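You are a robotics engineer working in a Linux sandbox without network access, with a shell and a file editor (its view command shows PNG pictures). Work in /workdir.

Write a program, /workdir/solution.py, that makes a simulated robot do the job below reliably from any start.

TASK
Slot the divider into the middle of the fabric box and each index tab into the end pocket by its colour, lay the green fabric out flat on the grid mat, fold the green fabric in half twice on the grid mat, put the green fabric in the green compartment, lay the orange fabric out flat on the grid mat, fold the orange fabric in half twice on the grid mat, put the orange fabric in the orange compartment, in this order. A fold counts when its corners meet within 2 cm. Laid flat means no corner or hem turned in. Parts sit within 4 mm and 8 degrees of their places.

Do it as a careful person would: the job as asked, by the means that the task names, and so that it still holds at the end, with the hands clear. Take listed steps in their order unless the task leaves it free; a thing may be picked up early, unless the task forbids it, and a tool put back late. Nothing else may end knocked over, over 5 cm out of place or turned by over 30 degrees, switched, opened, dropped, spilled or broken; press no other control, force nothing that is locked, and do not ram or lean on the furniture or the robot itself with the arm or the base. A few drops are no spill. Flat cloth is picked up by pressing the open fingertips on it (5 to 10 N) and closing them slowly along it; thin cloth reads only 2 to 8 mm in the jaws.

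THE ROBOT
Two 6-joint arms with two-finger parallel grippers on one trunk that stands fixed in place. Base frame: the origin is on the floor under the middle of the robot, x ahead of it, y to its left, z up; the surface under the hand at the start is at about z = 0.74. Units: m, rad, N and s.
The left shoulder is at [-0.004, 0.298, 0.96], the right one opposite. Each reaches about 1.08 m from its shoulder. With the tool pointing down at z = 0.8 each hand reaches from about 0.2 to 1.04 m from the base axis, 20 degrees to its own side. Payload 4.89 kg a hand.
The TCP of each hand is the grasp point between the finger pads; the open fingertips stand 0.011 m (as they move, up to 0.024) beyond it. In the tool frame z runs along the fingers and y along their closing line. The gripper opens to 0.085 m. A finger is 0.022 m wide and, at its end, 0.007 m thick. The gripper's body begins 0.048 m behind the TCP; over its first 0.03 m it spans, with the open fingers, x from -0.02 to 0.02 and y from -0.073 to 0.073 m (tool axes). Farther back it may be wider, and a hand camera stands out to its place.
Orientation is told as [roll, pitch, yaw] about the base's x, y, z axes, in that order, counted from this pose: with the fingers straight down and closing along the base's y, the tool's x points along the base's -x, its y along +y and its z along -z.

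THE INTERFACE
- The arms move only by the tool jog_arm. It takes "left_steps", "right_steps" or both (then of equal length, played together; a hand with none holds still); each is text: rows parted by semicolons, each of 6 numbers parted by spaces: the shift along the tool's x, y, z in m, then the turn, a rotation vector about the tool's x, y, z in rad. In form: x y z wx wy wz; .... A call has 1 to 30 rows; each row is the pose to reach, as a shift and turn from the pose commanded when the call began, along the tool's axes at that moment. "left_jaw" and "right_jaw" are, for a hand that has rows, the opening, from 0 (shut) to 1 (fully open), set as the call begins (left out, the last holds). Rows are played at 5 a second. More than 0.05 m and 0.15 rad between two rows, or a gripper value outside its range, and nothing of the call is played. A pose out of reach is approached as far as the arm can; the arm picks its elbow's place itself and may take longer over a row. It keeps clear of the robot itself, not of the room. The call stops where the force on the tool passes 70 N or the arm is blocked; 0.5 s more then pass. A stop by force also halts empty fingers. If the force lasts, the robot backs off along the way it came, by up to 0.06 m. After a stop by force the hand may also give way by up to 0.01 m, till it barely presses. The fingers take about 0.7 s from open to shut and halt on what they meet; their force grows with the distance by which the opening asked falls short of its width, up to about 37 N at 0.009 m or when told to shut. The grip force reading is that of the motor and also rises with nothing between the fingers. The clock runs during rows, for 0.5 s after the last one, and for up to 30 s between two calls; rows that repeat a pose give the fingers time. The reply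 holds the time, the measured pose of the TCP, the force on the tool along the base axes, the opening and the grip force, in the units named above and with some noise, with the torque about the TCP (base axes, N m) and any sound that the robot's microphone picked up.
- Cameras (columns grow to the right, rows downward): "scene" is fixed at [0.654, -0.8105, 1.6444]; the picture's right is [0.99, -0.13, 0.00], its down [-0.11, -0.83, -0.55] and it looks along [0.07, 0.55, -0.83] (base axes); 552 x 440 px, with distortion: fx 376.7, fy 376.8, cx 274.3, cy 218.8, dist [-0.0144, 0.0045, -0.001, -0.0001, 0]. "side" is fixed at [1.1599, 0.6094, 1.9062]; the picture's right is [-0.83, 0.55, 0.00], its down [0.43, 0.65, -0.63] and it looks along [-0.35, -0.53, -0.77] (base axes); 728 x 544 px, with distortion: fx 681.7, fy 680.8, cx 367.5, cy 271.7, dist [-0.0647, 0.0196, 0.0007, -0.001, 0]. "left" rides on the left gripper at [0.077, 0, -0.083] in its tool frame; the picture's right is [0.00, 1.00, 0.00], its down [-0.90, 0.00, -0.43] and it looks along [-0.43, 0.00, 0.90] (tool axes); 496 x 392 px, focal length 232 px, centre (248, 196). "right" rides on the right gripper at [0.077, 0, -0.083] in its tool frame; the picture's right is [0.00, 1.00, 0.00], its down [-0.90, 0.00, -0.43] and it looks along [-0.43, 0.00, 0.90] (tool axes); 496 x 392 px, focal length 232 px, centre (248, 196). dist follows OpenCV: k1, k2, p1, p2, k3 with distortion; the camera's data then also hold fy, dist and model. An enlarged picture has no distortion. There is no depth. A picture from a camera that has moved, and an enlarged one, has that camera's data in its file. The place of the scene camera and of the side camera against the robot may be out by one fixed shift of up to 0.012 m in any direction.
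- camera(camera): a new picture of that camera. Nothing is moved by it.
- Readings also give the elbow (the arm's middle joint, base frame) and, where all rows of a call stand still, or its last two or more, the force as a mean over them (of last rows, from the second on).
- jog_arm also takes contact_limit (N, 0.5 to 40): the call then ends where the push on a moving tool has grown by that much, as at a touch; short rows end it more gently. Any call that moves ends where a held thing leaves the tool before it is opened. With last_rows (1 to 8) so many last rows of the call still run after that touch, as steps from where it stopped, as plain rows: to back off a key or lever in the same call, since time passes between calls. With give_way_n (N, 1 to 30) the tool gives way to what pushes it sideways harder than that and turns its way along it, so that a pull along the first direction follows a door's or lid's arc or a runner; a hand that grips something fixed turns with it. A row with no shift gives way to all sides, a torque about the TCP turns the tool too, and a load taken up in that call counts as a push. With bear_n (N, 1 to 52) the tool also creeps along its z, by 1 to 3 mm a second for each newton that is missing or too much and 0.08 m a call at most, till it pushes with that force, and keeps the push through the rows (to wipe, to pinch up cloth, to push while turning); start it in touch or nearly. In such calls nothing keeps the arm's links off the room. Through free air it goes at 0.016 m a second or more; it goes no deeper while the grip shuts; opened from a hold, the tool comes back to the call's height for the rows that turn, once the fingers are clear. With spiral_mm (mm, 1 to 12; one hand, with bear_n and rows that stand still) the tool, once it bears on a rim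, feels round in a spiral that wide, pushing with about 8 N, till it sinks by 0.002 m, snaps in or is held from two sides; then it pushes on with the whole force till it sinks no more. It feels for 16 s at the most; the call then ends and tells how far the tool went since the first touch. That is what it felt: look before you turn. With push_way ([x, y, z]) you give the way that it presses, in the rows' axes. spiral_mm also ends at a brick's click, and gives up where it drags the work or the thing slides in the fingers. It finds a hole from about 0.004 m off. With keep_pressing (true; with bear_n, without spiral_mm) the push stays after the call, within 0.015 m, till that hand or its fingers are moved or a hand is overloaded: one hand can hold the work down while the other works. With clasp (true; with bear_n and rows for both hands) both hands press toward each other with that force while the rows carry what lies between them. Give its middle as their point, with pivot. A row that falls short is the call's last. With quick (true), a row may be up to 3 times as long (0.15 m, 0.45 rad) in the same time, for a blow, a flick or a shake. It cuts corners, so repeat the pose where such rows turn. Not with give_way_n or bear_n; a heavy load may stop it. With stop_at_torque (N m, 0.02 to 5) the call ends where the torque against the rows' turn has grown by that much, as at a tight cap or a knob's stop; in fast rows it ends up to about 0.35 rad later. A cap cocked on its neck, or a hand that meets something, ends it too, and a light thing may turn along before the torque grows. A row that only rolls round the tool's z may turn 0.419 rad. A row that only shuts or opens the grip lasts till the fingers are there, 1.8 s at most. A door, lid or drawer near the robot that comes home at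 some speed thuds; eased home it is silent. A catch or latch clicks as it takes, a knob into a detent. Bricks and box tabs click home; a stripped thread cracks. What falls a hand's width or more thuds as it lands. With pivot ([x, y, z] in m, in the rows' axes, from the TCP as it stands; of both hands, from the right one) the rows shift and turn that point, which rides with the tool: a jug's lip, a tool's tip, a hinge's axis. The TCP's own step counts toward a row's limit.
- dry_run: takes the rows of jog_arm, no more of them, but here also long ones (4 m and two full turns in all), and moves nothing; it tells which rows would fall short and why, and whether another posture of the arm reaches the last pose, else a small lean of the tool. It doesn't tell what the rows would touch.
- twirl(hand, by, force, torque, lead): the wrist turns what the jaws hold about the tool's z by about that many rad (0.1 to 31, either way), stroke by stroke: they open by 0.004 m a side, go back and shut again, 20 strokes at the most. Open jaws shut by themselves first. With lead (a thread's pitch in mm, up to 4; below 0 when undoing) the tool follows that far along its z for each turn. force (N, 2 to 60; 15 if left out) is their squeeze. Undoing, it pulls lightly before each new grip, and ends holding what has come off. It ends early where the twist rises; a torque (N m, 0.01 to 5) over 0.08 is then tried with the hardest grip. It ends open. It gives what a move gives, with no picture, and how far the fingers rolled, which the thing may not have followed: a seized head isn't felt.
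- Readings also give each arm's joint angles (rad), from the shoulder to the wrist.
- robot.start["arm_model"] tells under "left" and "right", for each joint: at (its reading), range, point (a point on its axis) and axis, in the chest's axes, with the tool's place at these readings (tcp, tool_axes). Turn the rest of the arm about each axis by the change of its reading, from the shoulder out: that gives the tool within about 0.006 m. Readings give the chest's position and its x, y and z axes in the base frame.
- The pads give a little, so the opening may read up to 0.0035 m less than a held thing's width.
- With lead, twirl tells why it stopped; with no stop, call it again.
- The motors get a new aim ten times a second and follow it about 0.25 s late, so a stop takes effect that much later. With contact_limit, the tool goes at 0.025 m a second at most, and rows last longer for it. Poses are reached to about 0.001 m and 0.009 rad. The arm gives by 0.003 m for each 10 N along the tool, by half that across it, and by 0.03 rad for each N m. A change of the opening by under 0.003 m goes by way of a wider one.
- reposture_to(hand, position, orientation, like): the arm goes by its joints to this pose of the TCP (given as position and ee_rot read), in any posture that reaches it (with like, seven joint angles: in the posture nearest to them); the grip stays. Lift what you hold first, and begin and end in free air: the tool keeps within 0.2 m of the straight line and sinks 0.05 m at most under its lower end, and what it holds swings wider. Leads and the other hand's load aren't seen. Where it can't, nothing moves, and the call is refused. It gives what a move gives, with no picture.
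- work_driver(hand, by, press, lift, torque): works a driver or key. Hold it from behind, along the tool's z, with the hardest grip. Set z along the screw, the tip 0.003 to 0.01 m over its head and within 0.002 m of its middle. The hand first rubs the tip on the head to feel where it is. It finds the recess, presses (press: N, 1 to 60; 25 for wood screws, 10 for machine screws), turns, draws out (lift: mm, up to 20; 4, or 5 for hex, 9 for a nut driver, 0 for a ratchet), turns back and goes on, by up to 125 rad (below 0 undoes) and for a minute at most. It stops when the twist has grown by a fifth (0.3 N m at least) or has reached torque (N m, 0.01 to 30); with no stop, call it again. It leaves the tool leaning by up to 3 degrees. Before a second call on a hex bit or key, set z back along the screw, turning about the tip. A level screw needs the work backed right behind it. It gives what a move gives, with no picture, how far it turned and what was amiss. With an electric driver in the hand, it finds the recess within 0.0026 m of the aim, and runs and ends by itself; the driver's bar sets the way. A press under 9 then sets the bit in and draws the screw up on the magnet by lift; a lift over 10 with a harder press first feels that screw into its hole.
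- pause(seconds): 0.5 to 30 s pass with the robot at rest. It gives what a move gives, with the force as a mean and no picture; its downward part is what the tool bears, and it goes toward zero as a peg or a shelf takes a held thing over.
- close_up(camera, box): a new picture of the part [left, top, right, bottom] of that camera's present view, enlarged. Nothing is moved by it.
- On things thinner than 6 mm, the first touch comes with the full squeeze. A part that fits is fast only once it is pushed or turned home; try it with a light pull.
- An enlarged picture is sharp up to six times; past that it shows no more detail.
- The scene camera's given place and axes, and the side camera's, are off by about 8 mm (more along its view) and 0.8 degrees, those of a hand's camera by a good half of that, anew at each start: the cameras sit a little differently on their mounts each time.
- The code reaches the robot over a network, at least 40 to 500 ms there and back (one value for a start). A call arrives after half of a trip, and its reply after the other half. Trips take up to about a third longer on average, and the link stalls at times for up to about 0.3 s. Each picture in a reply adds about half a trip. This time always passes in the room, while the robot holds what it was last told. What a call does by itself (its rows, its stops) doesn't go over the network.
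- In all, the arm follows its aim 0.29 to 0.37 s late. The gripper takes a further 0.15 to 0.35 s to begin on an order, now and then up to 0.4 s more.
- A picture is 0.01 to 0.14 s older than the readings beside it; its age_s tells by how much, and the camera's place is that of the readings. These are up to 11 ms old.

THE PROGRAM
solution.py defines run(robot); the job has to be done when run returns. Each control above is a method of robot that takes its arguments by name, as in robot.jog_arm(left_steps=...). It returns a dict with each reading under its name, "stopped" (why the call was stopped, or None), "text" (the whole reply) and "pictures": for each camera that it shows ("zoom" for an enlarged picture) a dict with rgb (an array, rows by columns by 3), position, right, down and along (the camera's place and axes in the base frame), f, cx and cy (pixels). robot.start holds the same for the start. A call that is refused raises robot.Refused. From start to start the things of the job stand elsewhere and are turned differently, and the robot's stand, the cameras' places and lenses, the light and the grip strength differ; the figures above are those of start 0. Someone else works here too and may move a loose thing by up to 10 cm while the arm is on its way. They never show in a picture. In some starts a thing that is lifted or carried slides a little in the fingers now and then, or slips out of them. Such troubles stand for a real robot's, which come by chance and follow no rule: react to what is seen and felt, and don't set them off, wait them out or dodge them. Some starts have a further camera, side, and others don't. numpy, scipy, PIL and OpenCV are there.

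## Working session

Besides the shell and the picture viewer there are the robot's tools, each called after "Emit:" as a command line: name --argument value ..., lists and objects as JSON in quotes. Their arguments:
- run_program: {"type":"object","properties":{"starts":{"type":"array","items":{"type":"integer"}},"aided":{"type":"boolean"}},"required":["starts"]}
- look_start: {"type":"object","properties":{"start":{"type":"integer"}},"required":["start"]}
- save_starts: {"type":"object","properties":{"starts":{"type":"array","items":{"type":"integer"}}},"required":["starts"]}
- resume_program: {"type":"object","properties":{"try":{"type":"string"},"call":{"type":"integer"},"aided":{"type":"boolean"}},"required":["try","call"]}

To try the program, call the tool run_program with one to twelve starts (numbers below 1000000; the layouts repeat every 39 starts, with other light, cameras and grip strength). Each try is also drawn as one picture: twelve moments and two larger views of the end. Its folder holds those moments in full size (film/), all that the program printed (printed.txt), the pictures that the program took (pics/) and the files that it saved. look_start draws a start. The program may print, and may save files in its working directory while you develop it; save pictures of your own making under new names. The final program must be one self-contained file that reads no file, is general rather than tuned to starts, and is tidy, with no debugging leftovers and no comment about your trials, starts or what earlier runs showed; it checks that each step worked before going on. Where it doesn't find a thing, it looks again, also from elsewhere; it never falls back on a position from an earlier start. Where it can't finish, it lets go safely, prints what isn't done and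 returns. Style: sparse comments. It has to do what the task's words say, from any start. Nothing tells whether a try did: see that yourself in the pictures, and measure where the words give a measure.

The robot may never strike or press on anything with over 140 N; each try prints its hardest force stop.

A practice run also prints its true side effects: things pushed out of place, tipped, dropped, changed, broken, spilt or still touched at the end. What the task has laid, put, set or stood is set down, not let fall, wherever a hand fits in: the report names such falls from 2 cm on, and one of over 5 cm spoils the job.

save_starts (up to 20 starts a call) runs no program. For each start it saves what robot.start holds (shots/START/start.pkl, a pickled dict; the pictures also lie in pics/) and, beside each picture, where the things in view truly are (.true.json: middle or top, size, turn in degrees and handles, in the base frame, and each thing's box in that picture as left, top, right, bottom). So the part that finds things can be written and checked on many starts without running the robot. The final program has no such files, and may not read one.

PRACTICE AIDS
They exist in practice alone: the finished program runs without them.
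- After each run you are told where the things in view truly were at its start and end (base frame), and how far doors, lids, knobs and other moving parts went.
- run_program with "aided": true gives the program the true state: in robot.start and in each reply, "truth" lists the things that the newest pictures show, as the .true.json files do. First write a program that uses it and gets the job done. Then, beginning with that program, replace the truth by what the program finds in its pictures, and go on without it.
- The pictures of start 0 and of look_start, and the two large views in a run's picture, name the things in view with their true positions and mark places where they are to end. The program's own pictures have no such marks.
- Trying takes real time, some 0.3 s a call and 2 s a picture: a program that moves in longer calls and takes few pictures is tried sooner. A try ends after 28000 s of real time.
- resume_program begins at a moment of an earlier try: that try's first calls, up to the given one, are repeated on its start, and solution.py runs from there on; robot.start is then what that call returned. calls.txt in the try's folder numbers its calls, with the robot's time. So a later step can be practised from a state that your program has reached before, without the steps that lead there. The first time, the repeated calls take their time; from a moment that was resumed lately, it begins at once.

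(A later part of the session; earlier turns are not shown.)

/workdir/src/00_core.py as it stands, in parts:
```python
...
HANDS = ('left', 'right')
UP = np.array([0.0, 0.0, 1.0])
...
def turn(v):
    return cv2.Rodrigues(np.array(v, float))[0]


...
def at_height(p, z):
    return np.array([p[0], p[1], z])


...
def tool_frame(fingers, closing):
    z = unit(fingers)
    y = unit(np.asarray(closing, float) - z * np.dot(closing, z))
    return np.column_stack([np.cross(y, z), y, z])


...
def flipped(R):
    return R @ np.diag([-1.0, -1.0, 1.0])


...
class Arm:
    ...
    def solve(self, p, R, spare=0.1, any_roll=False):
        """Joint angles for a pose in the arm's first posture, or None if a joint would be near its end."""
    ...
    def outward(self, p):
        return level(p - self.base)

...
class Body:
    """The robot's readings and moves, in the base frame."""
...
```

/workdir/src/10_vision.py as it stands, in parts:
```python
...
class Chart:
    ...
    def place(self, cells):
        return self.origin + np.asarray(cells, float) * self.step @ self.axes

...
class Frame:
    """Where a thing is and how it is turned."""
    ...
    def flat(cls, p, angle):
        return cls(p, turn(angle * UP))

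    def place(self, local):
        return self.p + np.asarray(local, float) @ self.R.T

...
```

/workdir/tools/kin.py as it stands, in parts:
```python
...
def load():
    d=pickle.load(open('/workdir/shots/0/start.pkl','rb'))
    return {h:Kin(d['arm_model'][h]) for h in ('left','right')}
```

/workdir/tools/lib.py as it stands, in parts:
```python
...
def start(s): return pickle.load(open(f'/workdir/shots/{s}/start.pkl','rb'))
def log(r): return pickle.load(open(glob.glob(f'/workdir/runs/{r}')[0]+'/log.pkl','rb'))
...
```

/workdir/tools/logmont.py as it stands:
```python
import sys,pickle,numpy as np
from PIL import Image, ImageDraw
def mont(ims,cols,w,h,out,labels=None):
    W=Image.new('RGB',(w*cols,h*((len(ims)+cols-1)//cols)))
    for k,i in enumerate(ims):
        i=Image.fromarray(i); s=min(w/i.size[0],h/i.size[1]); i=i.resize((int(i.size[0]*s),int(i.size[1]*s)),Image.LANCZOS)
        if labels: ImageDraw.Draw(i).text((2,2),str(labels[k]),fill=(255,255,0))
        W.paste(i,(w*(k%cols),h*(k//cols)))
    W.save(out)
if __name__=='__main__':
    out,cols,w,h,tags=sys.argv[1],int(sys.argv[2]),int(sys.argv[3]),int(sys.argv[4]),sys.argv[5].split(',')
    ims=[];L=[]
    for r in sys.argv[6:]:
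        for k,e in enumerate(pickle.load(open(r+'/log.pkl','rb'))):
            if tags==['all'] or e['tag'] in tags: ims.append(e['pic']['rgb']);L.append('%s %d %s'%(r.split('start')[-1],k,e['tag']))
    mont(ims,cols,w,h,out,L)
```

View /workdir/view/a.png

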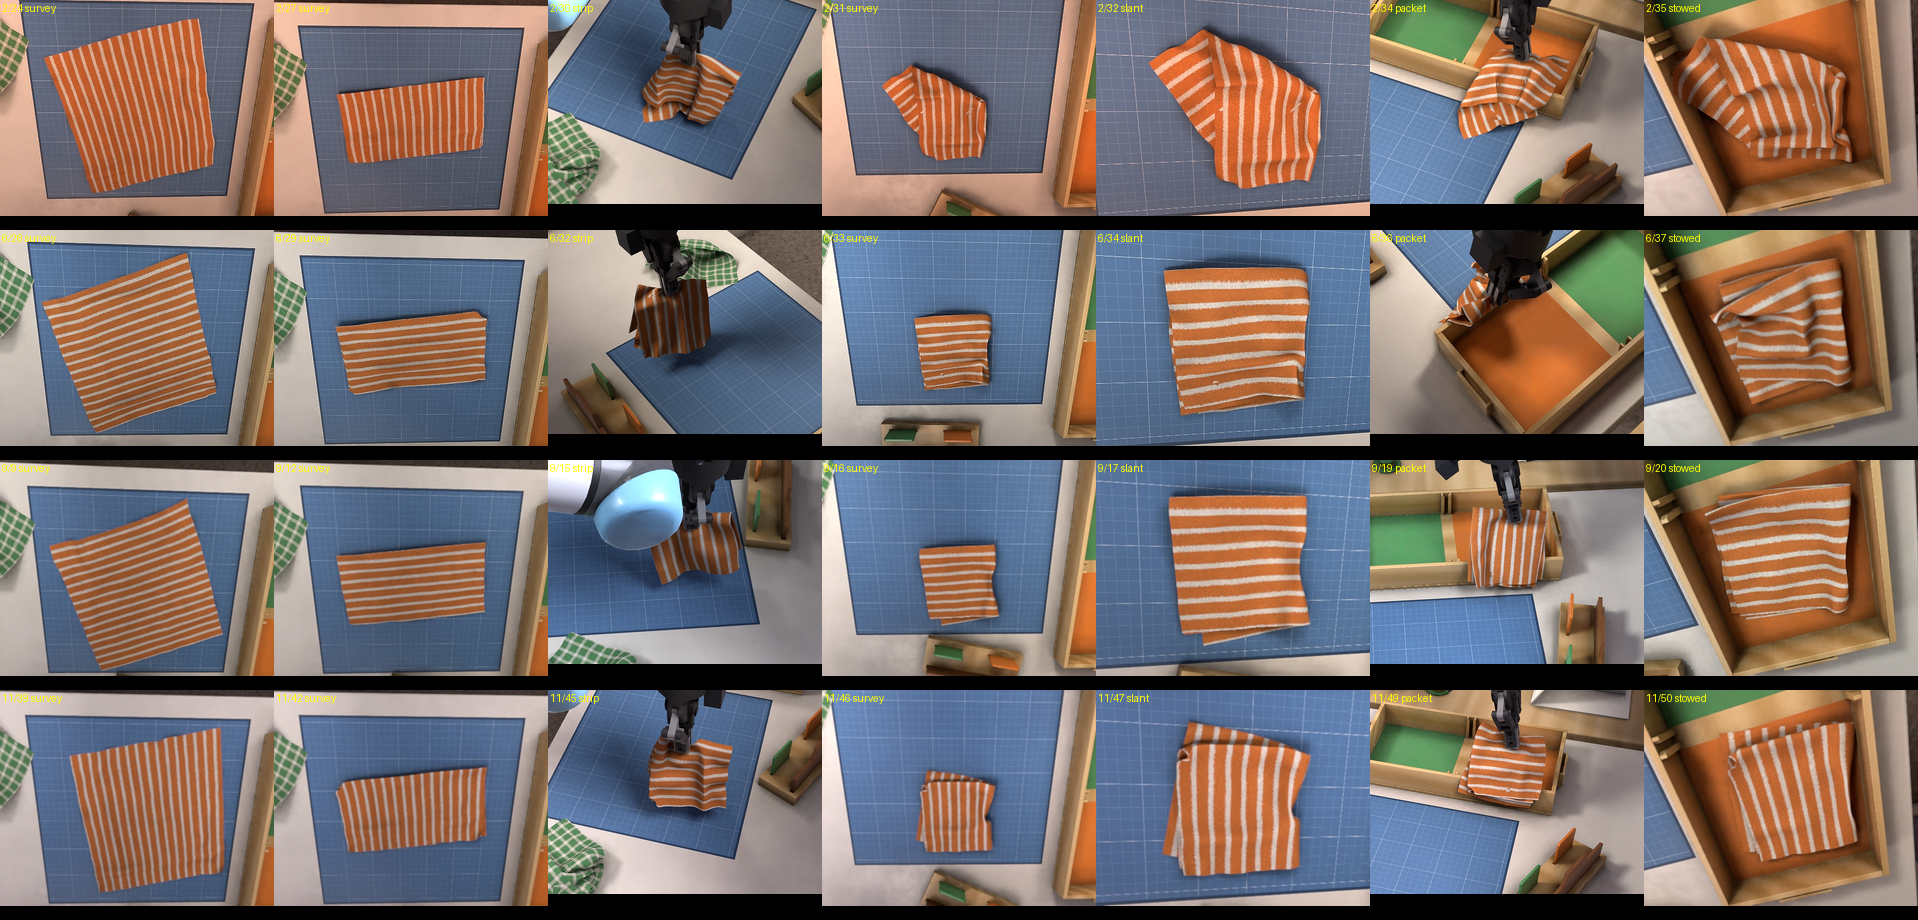

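```bash
cd /workdir/tools; cat > t1.py <<'E'
from lib import *
ims=[];L=[]
for s,ks in((1,range(39,42)),(10,range(30,42)),(11,range(31,40))):
    lg=log(f'019_start{s}')
    for k in ks:
        if lg[k]['tag']=='slant': continue
        im=lg[k]['pic']['rgb']; im=np.clip(im*(190/max(np.percentile(im,90),60)),0,255).astype(np.uint8)
        ims.append(im);L.append('%s/%d %s'%(s,k,lg[k]['tag']))
mont(ims,6,320,260,'../view/a.png',L)
E
python3 t1.py; grep -E 'closed|parted|taut' ../runs/019_start10/notes.txt | tail -9;  grep -E 'closed' ../runs/019_start{2,6,9,11}/notes.txt | tail -32
```

```text
[86 174 613] parted [-2.  0.  8.] 79
[105 200 679] parted [ 2. -0.  9.] 78
[123 223 735] parted [-2. -0.  9.] 78
[135 246 787] closed 2.8 1.3
[138 253 814] taut 0.200 0.024 0.9
[145 266 873] parted [ 2. -2.  8.] 60 [2. 2. 9.] 60
[164 291 931] parted [-1.  1. 10.] 78
[176 307 973] parted [ 2. -1.  8.] 79
[188 324 1009] parted [ 1.  1. 10.] 78
../runs/019_start2/notes.txt:[17 31 80] closed 2.2
../runs/019_start2/notes.txt:[37 71 215] closed 1.5 1.6
../runs/019_start2/notes.txt:[58 116 384] closed 3.3 1.7
../runs/019_start2/notes.txt:[122 219 692] closed 1.5 1.7
../runs/019_start2/notes.txt:[138 245 782] closed 8.9
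../runs/019_start2/notes.txt:[156 276 872] closed 4.2
../runs/019_start6/notes.txt:[17 32 91] closed 2.3
../runs/019_start6/notes.txt:[38 82 287] closed 1.5 2.3
../runs/019_start6/notes.txt:[59 128 470] closed 1.4 1.6
../runs/019_start6/notes.txt:[130 240 832] closed 1.7 1.1
../runs/019_start6/notes.txt:[146 268 921] closed 2.1
../runs/019_start6/notes.txt:[164 298 1019] closed 2.3
../runs/019_start9/notes.txt:[17 35 73] closed 3.0
../runs/019_start9/notes.txt:[37 80 252] closed 7.0 1.7
../runs/019_start9/notes.txt:[59 124 411] closed 1.7 2.0
../runs/019_start9/notes.txt:[75 149 498] closed 2.0
../runs/019_start9/notes.txt:[93 177 604] closed 2.3
../runs/019_start11/notes.txt:[17 31 98] closed 6.4
../runs/019_start11/notes.txt:[37 76 254] closed 1.4 1.6
../runs/019_start11/notes.txt:[169 289 889] closed 1.7 1.6
../runs/019_start11/notes.txt:[192 333 1028] closed 1.2 1.4
../runs/019_start11/notes.txt:[208 366 1131] closed 2.5
../runs/019_start11/notes.txt:[226 395 1219] closed 2.8
```

View /workdir/view/a.png

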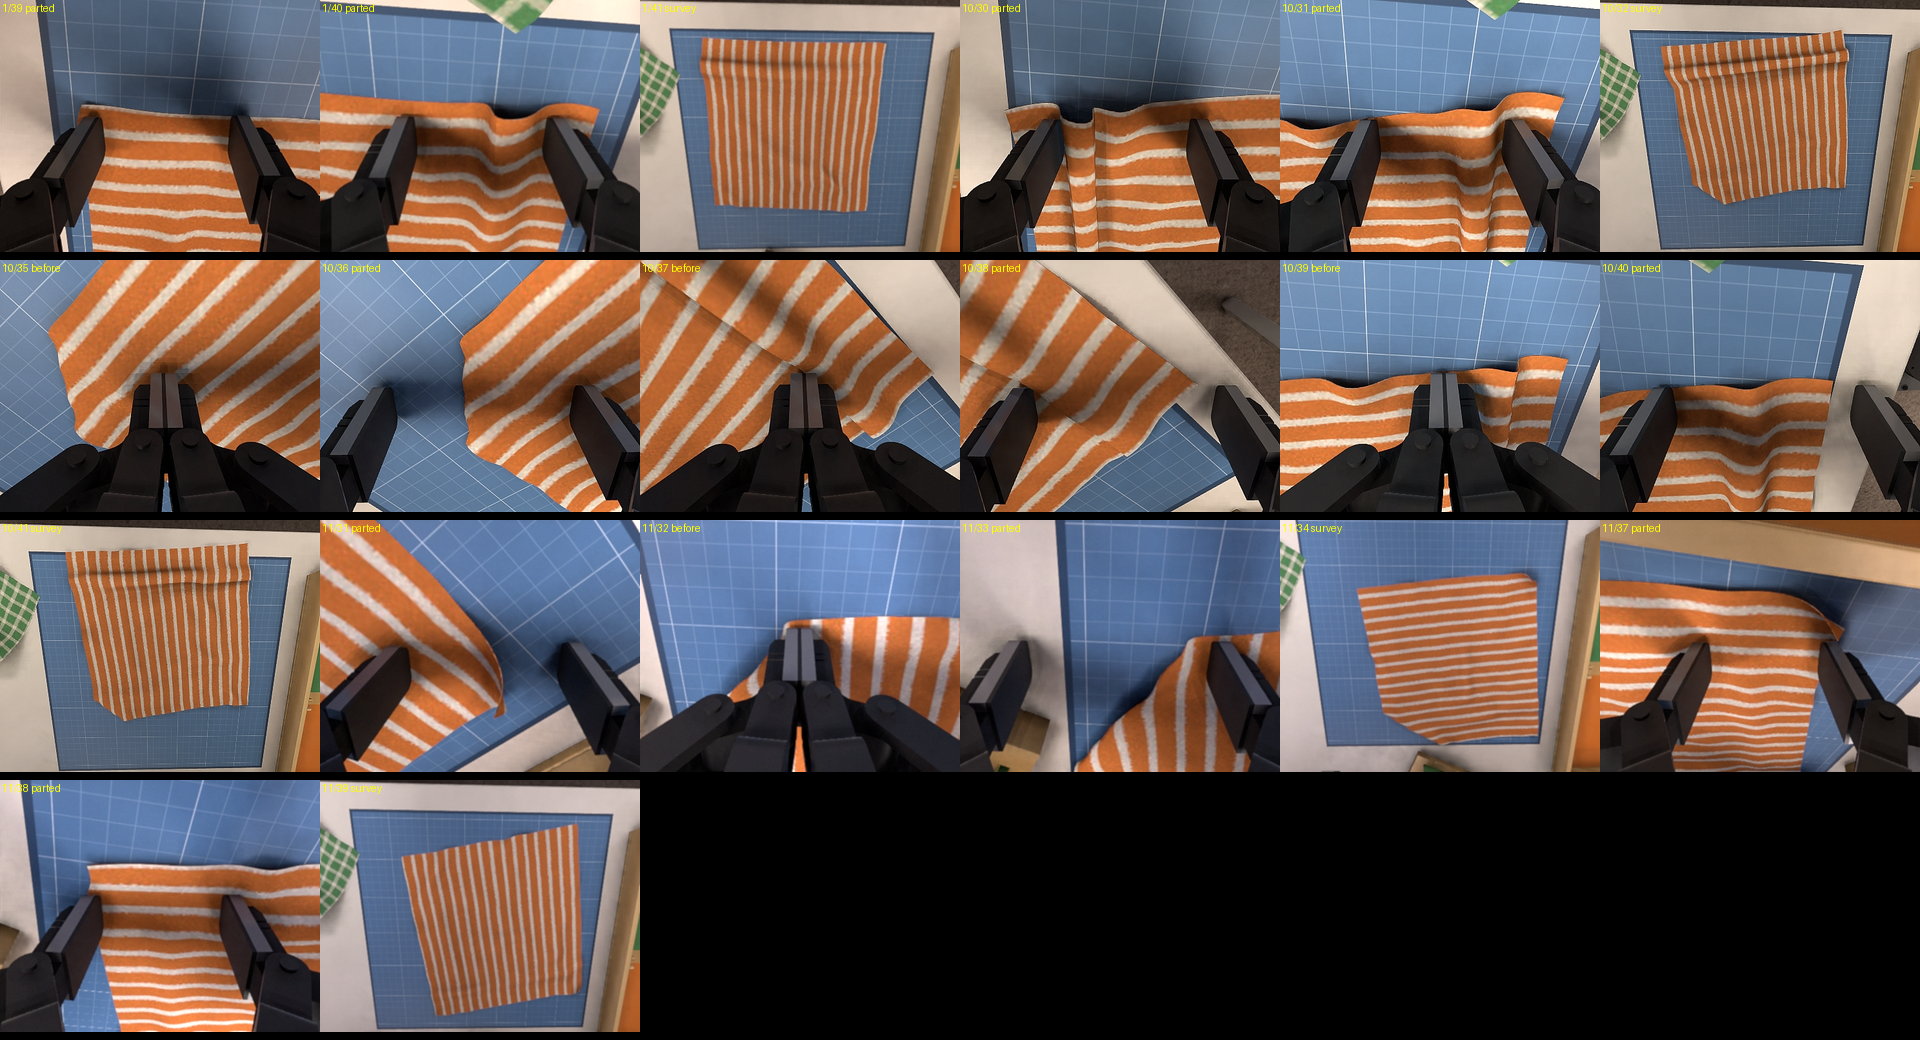

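```bash
cd /workdir/tools; cat > reach2.py <<'E'
from lib import *
import json
def truth(s):
    T={}
    for f in sorted(glob.glob(f'/workdir/shots/{s}/pics/*.true.json')):
        d=json.load(open(f)); d=d['things'] if isinstance(d,dict) and 'things' in d else d
        for t in d: T[t['name']]=t
    return T
if __name__=='__main__':
    T=truth(0)
    for k,t in T.items(): print(k,{a:b for a,b in t.items() if a not in('name','box')})
E
python3 reach2.py | cut -c1-330; ls ../shots/0 ../shots/0/pics; python3 -c "
import sys; sys.path.insert(0,'.')
from lib import *
from reach2 import truth
for s in range(0,39,6):
    st=start(s); b=Body(type('R',(),{'start':st})); print(s,[b.arms[h].base for h in HANDS], list(st['pictures']))
"
```

```text
divider {'centre': [0.939, -0.334, 0.779], 'size': [0.164, 0.006, 0.066], 'yaw': -118.0, 'tilt': 0, 'foot_top_z': [0.746, 0.812]}
green index tab {'centre': [0.877, -0.357, 0.774], 'size': [0.05, 0.004, 0.056], 'yaw': -118.0, 'tilt': 0, 'foot_top_z': [0.746, 0.802]}
orange index tab {'centre': [0.924, -0.269, 0.774], 'size': [0.05, 0.004, 0.056], 'yaw': -118.0, 'tilt': 0, 'foot_top_z': [0.746, 0.802]}
green fabric {'centre': [0.62, -0.487, 0.755], 'corners': [[0.594, -0.375, 0.74], [0.559, -0.474, 0.761], [0.633, -0.577, 0.743], [0.677, -0.532, 0.755]], 'top_z': 0.785}
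grid mat {'top': [0.725, -0.226, 0.74], 'size': [0.35, 0.32], 'yaw': -99.0}
green compartment {'top': [0.719, 0.069, 0.746], 'size': [0.162, 0.158], 'yaw': -99.0}
orange fabric {'centre': [0.807, -0.548, 0.756], 'corners': [[0.801, -0.457, 0.744], [0.727, -0.656, 0.74], [0.771, -0.671, 0.741], [0.865, -0.477, 0.745]], 'top_z': 0.792}
orange compartment {'top': [0.891, 0.042, 0.746], 'size': [0.162, 0.158], 'yaw': -99.0}
fabric box {'centre': [0.805, 0.055, 0.765], 'size': [0.18, 0.367, 0.05], 'yaw': -99.0, 'tilt': 0, 'foot_top_z': [0.74, 0.79]}
../shots/0:
pics
start.pkl

../shots/0/pics:
000_left.json
000_left.png
000_left.true.json
000_right.json
000_right.png
000_right.true.json
000_scene.json
000_scene.png
000_scene.true.json
000_side.json
000_side.png
000_side.true.json
0 [array([0.0599, 0.42  , 0.96  ]), array([ 0.0597, -0.42  ,  0.96  ])] ['scene', 'right', 'left', 'side']
6 [array([0.0601, 0.4199, 0.96  ]), array([ 0.0601, -0.4201,  0.96  ])] ['scene', 'right', 'left', 'side']
12 [array([0.06  , 0.42  , 0.9598]), array([ 0.0598, -0.42  ,  0.9598])] ['scene', 'right', 'left', 'side']
18 [array([0.06, 0.42, 0.96]), array([ 0.0598, -0.42  ,  0.96  ])] ['scene', 'right', 'left', 'side']
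24 [array([0.0599, 0.42  , 0.96  ]), array([ 0.0599, -0.42  ,  0.96  ])] ['scene', 'right', 'left', 'side']
30 [array([0.06  , 0.4202, 0.9599]), array([ 0.06  , -0.4198,  0.9599])] ['scene', 'right', 'left', 'side']
36 [array([0.0601, 0.42  , 0.9601]), array([ 0.0601, -0.42  ,  0.9601])] ['scene', 'right', 'left', 'side']
```

View /workdir/start0/pics/000_side.png

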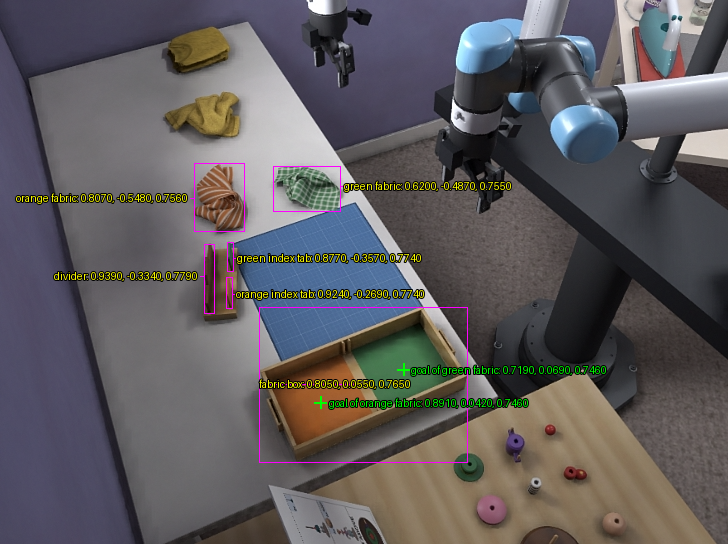

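```bash
cd /workdir/tools; cat > reach3.py <<'E'
from reach2 import *
b=Body(type('R',(),{'start':start(0)}))
BX=Frame.flat([.805,.055,.74],np.radians(-9))
goal={'divider':Frame.flat(BX.place([0,0,.072]),np.radians(81)),'green index tab':Frame.flat(BX.place([-.177,0,.062]),np.radians(81)),'orange index tab':Frame.flat(BX.place([.177,0,.062]),np.radians(81))}
def ok(h,top,kind,a,lift=0.06,spare=0.1):
    cl=top.R[:,1] if kind=='face' else top.R[:,0]
    R=turn(cl*a)@tool_frame(-UP,cl); p=top.p-0.004*UP
    return any(all(b.arms[h].solve(p+z*UP,Q,spare) is not None for z in(0,lift)) for Q in(R,flipped(R)))
A=np.radians(np.arange(-60,61,5))
def rng(h,top,kind): return [int(round(np.degrees(a))) for a in A if ok(h,top,kind,a)]
def least(r): return min(r,key=abs) if r else None
for n,g in goal.items():
    print(n,{(h,k):least(rng(h,g,k)) for h in HANDS for k in('face','edge')})
for s in range(39):
    T=truth(s); out=[]
    for n in goal:
        if n not in T: out.append('-'); continue
        t=T[n]; top=Frame.flat(at_height(t['centre'],t['foot_top_z'][1]),np.radians(t['yaw']))
        out.append('%s/%s/%s'%(least(rng('right',top,'face')),least(rng('right',top,'edge')),least(rng('left',top,'face'))))
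    print(s,T['divider']['centre'][:2] if 'divider' in T else None,T.get('divider',{}).get('yaw'),out)
E
python3 reach3.py
```

```text
divider {('left', 'face'): 0, ('left', 'edge'): 0, ('right', 'face'): 0, ('right', 'edge'): 0}
green index tab {('left', 'face'): 0, ('left', 'edge'): 0, ('right', 'face'): 0, ('right', 'edge'): 0}
orange index tab {('left', 'face'): None, ('left', 'edge'): -25, ('right', 'face'): None, ('right', 'edge'): -40}
0 [0.939, -0.334] -118.0 ['0/0/None', '0/0/None', '0/0/None']
1 [0.97, -0.267] -123.0 ['10/5/None', '0/0/None', '10/10/None']
2 [1.008, -0.23] -125.0 ['20/25/None', '0/0/None', '25/30/None']
3 [1.013, -0.217] -123.0 ['25/25/None', '0/0/None', '25/30/None']
4 [0.938, -0.302] -98.0 ['0/0/None', '0/0/None', '0/0/None']
5 [0.961, -0.268] -131.0 ['5/5/None', '0/0/None', '10/10/None']
6 [0.964, -0.304] -101.0 ['5/5/None', '0/0/None', '0/0/None']
7 [0.964, -0.301] -93.0 ['10/5/None', '0/0/None', '0/0/None']
8 [0.99, -0.238] -91.0 ['None/10/None', '0/0/None', '10/5/None']
9 [0.961, -0.227] -111.0 ['10/5/None', '0/0/None', '5/5/None']
10 [0.974, -0.216] -102.0 ['20/10/None', '0/0/None', '5/5/None']
11 [0.984, -0.234] -124.0 ['15/15/None', '0/0/None', '15/15/None']
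12 [0.947, -0.257] -97.0 ['0/0/None', '0/0/None', '0/0/None']
13 [0.995, -0.193] -85.0 ['None/15/None', '10/5/None', '25/5/None']
14 [0.988, -0.241] -114.0 ['20/15/None', '0/0/None', '15/10/None']
15 [0.97, -0.215] -113.0 ['15/10/None', '0/0/None', '10/10/None']
16 [0.984, -0.229] -104.0 ['25/10/None', '0/0/None', '10/5/None']
17 [0.994, -0.22] -86.0 ['None/15/None', '0/0/None', '15/5/None']
18 [0.983, -0.21] -108.0 ['20/15/None', '0/0/None', '15/10/None']
19 [0.997, -0.211] -128.0 ['20/20/None', '0/0/None', '20/30/None']
20 [0.958, -0.25] -93.0 ['10/5/None', '0/0/None', '0/0/None']
21 [0.956, -0.237] -114.0 ['5/5/None', '0/0/None', '5/5/None']
22 [0.963, -0.296] -96.0 ['5/5/None', '0/0/None', '0/0/None']
23 [1.003, -0.222] -98.0 ['50/15/None', '0/0/None', '20/10/None']
24 [0.976, -0.211] -133.0 ['10/15/None', '0/0/None', '15/25/None']
25 [1.001, -0.23] -72.0 ['None/15/None', '-25/5/None', '-10/5/None']
26 [0.986, -0.192] -116.0 ['20/15/None', '0/0/None', '20/15/None']
27 [0.978, -0.236] -96.0 ['25/10/None', '0/0/None', '5/5/None']
28 [0.981, -0.265] -83.0 ['None/10/None', '0/0/None', '0/0/None']
29 [0.947, -0.285] -114.0 ['0/0/None', '0/0/None', '0/0/None']
30 [0.947, -0.305] -93.0 ['0/0/None', '0/0/None', '0/0/None']
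31 [1.007, -0.193] -138.0 ['20/40/None', '0/0/None', '25/None/None']
32 [0.953, -0.295] -118.0 ['0/0/None', '0/0/None', '0/0/None']
33 [0.966, -0.216] -91.0 ['25/5/None', '0/0/None', '0/0/None']
34 [0.947, -0.293] -91.0 ['0/0/None', '0/0/None', '0/0/None']
35 [0.97, -0.282] -115.0 ['10/5/None', '0/0/None', '5/5/None']
36 [0.965, -0.259] -91.0 ['20/5/None', '0/0/None', '0/0/None']
37 [0.989, -0.174] -109.0 ['25/15/None', '0/0/None', '20/15/None']
38 [0.974, -0.199] -128.0 ['10/15/None', '0/0/None', '15/20/None']
```

```bash
cd /workdir/tools; cat > reach4.py <<'E'
from reach2 import *
b=Body(type('R',(),{'start':start(0)})); arm=b.arms['right']
print(arm.limits, arm.points, arm.hand_length)
BX=Frame.flat([.805,.055,.74],np.radians(-9))
def margin(h,p,R):
    a=b.arms[h]; out=a.outward(p); lo,hi=-.2,.2
    for _ in range(10):
        m=(lo+hi)/2
        if a.solve(p+m*out,R,0.0,any_roll=True) is not None: lo=m
        else: hi=m
    return lo
def row(h,top,kind,lift,angles):
    cl=top.R[:,1] if kind=='face' else top.R[:,0]; r=[]
    for a in np.radians(angles):
        ms=[]
        for sg in(1,-1):
            R=turn(cl*a*sg)@tool_frame(-UP,cl); depth=0.02
            low=0.018*R[:,2]+0.009*R[:,0]*-np.sign(R[2,0])*(a>0)
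            p=top.p-depth*UP-low
            ms.append(min(margin(h,p+z*UP,R) for z in(0,lift)))
        r.append(int(1000*max(ms)))
    return r
AN=[0,10,20,25,30,35,40,45,50,60,70,80]
print(AN)
g=Frame.flat(BX.place([.177,0,.062]),np.radians(81))
for h in HANDS:
    for k in('edge','face'): print('pocket',h,k,row(h,g,k,.05,AN))
for s in (2,3,19,24,31,38,37,26,13):
    T=truth(s)
    for n in('divider','orange index tab'):
        t=T[n]; top=Frame.flat(at_height(t['centre'],t['foot_top_z'][1]),np.radians(t['yaw']))
        print(s,n[:3],'edge',row('right',top,'edge',.02,AN),'face',row('right',top,'face',.02,AN[:8]))
E
python3 reach4.py
```

```text
[[-2.9671  2.9671]
 [-1.6581  1.9548]
 [ 0.0349  2.8623]
 [-1.1519  4.7648]
 [-2.9671  2.9671]
 [-3.0543  3.0543]] [[ 0.0597 -0.42    0.96  ]
 [ 0.1063 -0.2901  0.96  ]
 [ 0.0422 -0.4063  1.3845]
 [ 0.4042 -0.5361  1.3081]
 [ 0.447  -0.4165  1.3081]
 [ 0.5412 -0.4503  1.2081]] 0.2421188400007536
[0, 10, 20, 25, 30, 35, 40, 45, 50, 60, 70, 80]
pocket left edge [-84, -48, -6, 12, 29, 44, 57, 66, 73, 79, 75, 58]
pocket left face [-84, -75, -66, -62, -58, -55, -52, -50, -48, -48, -54, -77]
pocket right edge [-107, -76, -41, -25, -11, 1, 11, 18, 23, 23, 13, -8]
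pocket right face [-107, -85, -60, -48, -37, -28, -19, -11, -5, -1, -7, -36]
2 div edge [-48, -22, 6, 19, 30, 40, 48, 54, 57, 56, 42, 14] face [-48, -21, 10, 24, 37, 50, 60, 68]
2 ora edge [-55, -31, -5, 6, 16, 25, 32, 37, 40, 37, 21, -9] face [-55, -26, 6, 21, 35, 47, 58, 66]
3 div edge [-55, -29, 0, 13, 25, 35, 43, 49, 52, 51, 37, 11] face [-55, -29, 1, 15, 28, 40, 50, 58]
3 ora edge [-60, -36, -8, 2, 13, 22, 30, 35, 37, 35, 19, -10] face [-60, -32, 0, 14, 28, 40, 50, 58]
19 div edge [-41, -17, 8, 20, 31, 40, 47, 52, 55, 53, 37, 7] face [-41, -12, 20, 36, 50, 63, 74, 82]
19 ora edge [-52, -31, -7, 3, 12, 20, 27, 31, 33, 30, 13, -20] face [-52, -22, 12, 28, 42, 55, 67, 75]
24 div edge [-21, 0, 23, 33, 42, 50, 57, 61, 64, 60, 44, 11] face [-21, 10, 45, 62, 77, 90, 102, 111]
24 ora edge [-37, -19, 1, 10, 18, 25, 31, 34, 36, 32, 15, -21] face [-37, -5, 31, 48, 63, 77, 88, 98]
31 div edge [-55, -37, -17, -8, -1, 5, 10, 14, 16, 13, -2, -39] face [-55, -22, 15, 32, 48, 62, 75, 84]
31 ora edge [-78, -62, -45, -37, -31, -25, -21, -18, -17, -20, -36, -73] face [-78, -44, -5, 11, 28, 42, 54, 63]
38 div edge [-21, 1, 27, 39, 49, 58, 65, 70, 73, 70, 54, 23] face [-21, 7, 41, 57, 71, 84, 95, 103]
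38 ora edge [-34, -13, 9, 19, 28, 36, 42, 47, 49, 45, 28, -5] face [-34, -3, 31, 47, 62, 75, 86, 95]
37 div edge [-42, -11, 23, 39, 53, 65, 75, 82, 87, 89, 79, 58] face [-42, -21, 2, 13, 23, 32, 41, 48]
37 ora edge [-33, -5, 27, 42, 55, 66, 75, 82, 86, 86, 75, 51] face [-33, -11, 14, 26, 38, 48, 57, 64]
26 div edge [-35, -6, 25, 40, 53, 64, 73, 79, 83, 83, 72, 48] face [-35, -11, 16, 29, 41, 51, 61, 69]
26 ora edge [-35, -8, 21, 34, 46, 56, 64, 70, 73, 72, 58, 31] face [-35, -9, 20, 33, 46, 57, 67, 75]
13 div edge [-43, -6, 35, 53, 71, 85, 98, 108, 116, 123, 120, 105] face [-43, -38, -33, -32, -30, -29, -29, -30]
13 ora edge [-8, 28, 69, 87, 103, 118, 130, 140, 147, 153, 149, 133] face [-8, 0, 6, 9, 12, 14, 16, 17]
```

```bash
cd /workdir/tools; ls ../runs | sed 's/_start.*//' | sort | uniq -c | tr '\n' ' '; cat > t1.py <<'E'
from lib import *
ims=[];L=[]
for r,s in(('019',9),('018',3),('019',11),('018',4)):
    lg=log(f'{r}_start{s}'); e=[e for e in lg if e['tag']=='stowed'][-1]
    ims.append(e['pic']['rgb']); L.append(str(e['pic']['rgb'].shape))
mont(ims,2,800,640,'../view/a.png',L)
E
python3 t1.py; for r in 001 002 003 004 005; do python3 -c "
from lib import *
import glob
g=glob.glob('/workdir/runs/${r}_start*/log.pkl')
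print('$r',len(g),[e['tag'] for e in pickle.load(open(g[0],'rb'))][:40] if g else '')"; done
```

```text
      1 003       6 004       6 005       8 006       1 007      12 008      12 009      12 010      12 011      12 012      12 013      12 014      12 015      12 016      12 017      12 018      12 019 001 0 
002 0 
003 1 ['', '', '', '', '', '', '', '', '', '', '', '', '', '']
004 6 ['', '', '', '', '', '', '', '', '', '', '']
005 6 ['', 'turn', 'turn', 'turn', 'turn', 'turn', 'turn', 'turn', 'own', 'laid', 'turn', 'turn', 'turn', 'turn', 'turn', 'turn', 'turn', 'own', 'laid', 'turn', 'turn', 'turn', 'turn', 'turn', 'turn', 'turn', 'own', 'laid']
```

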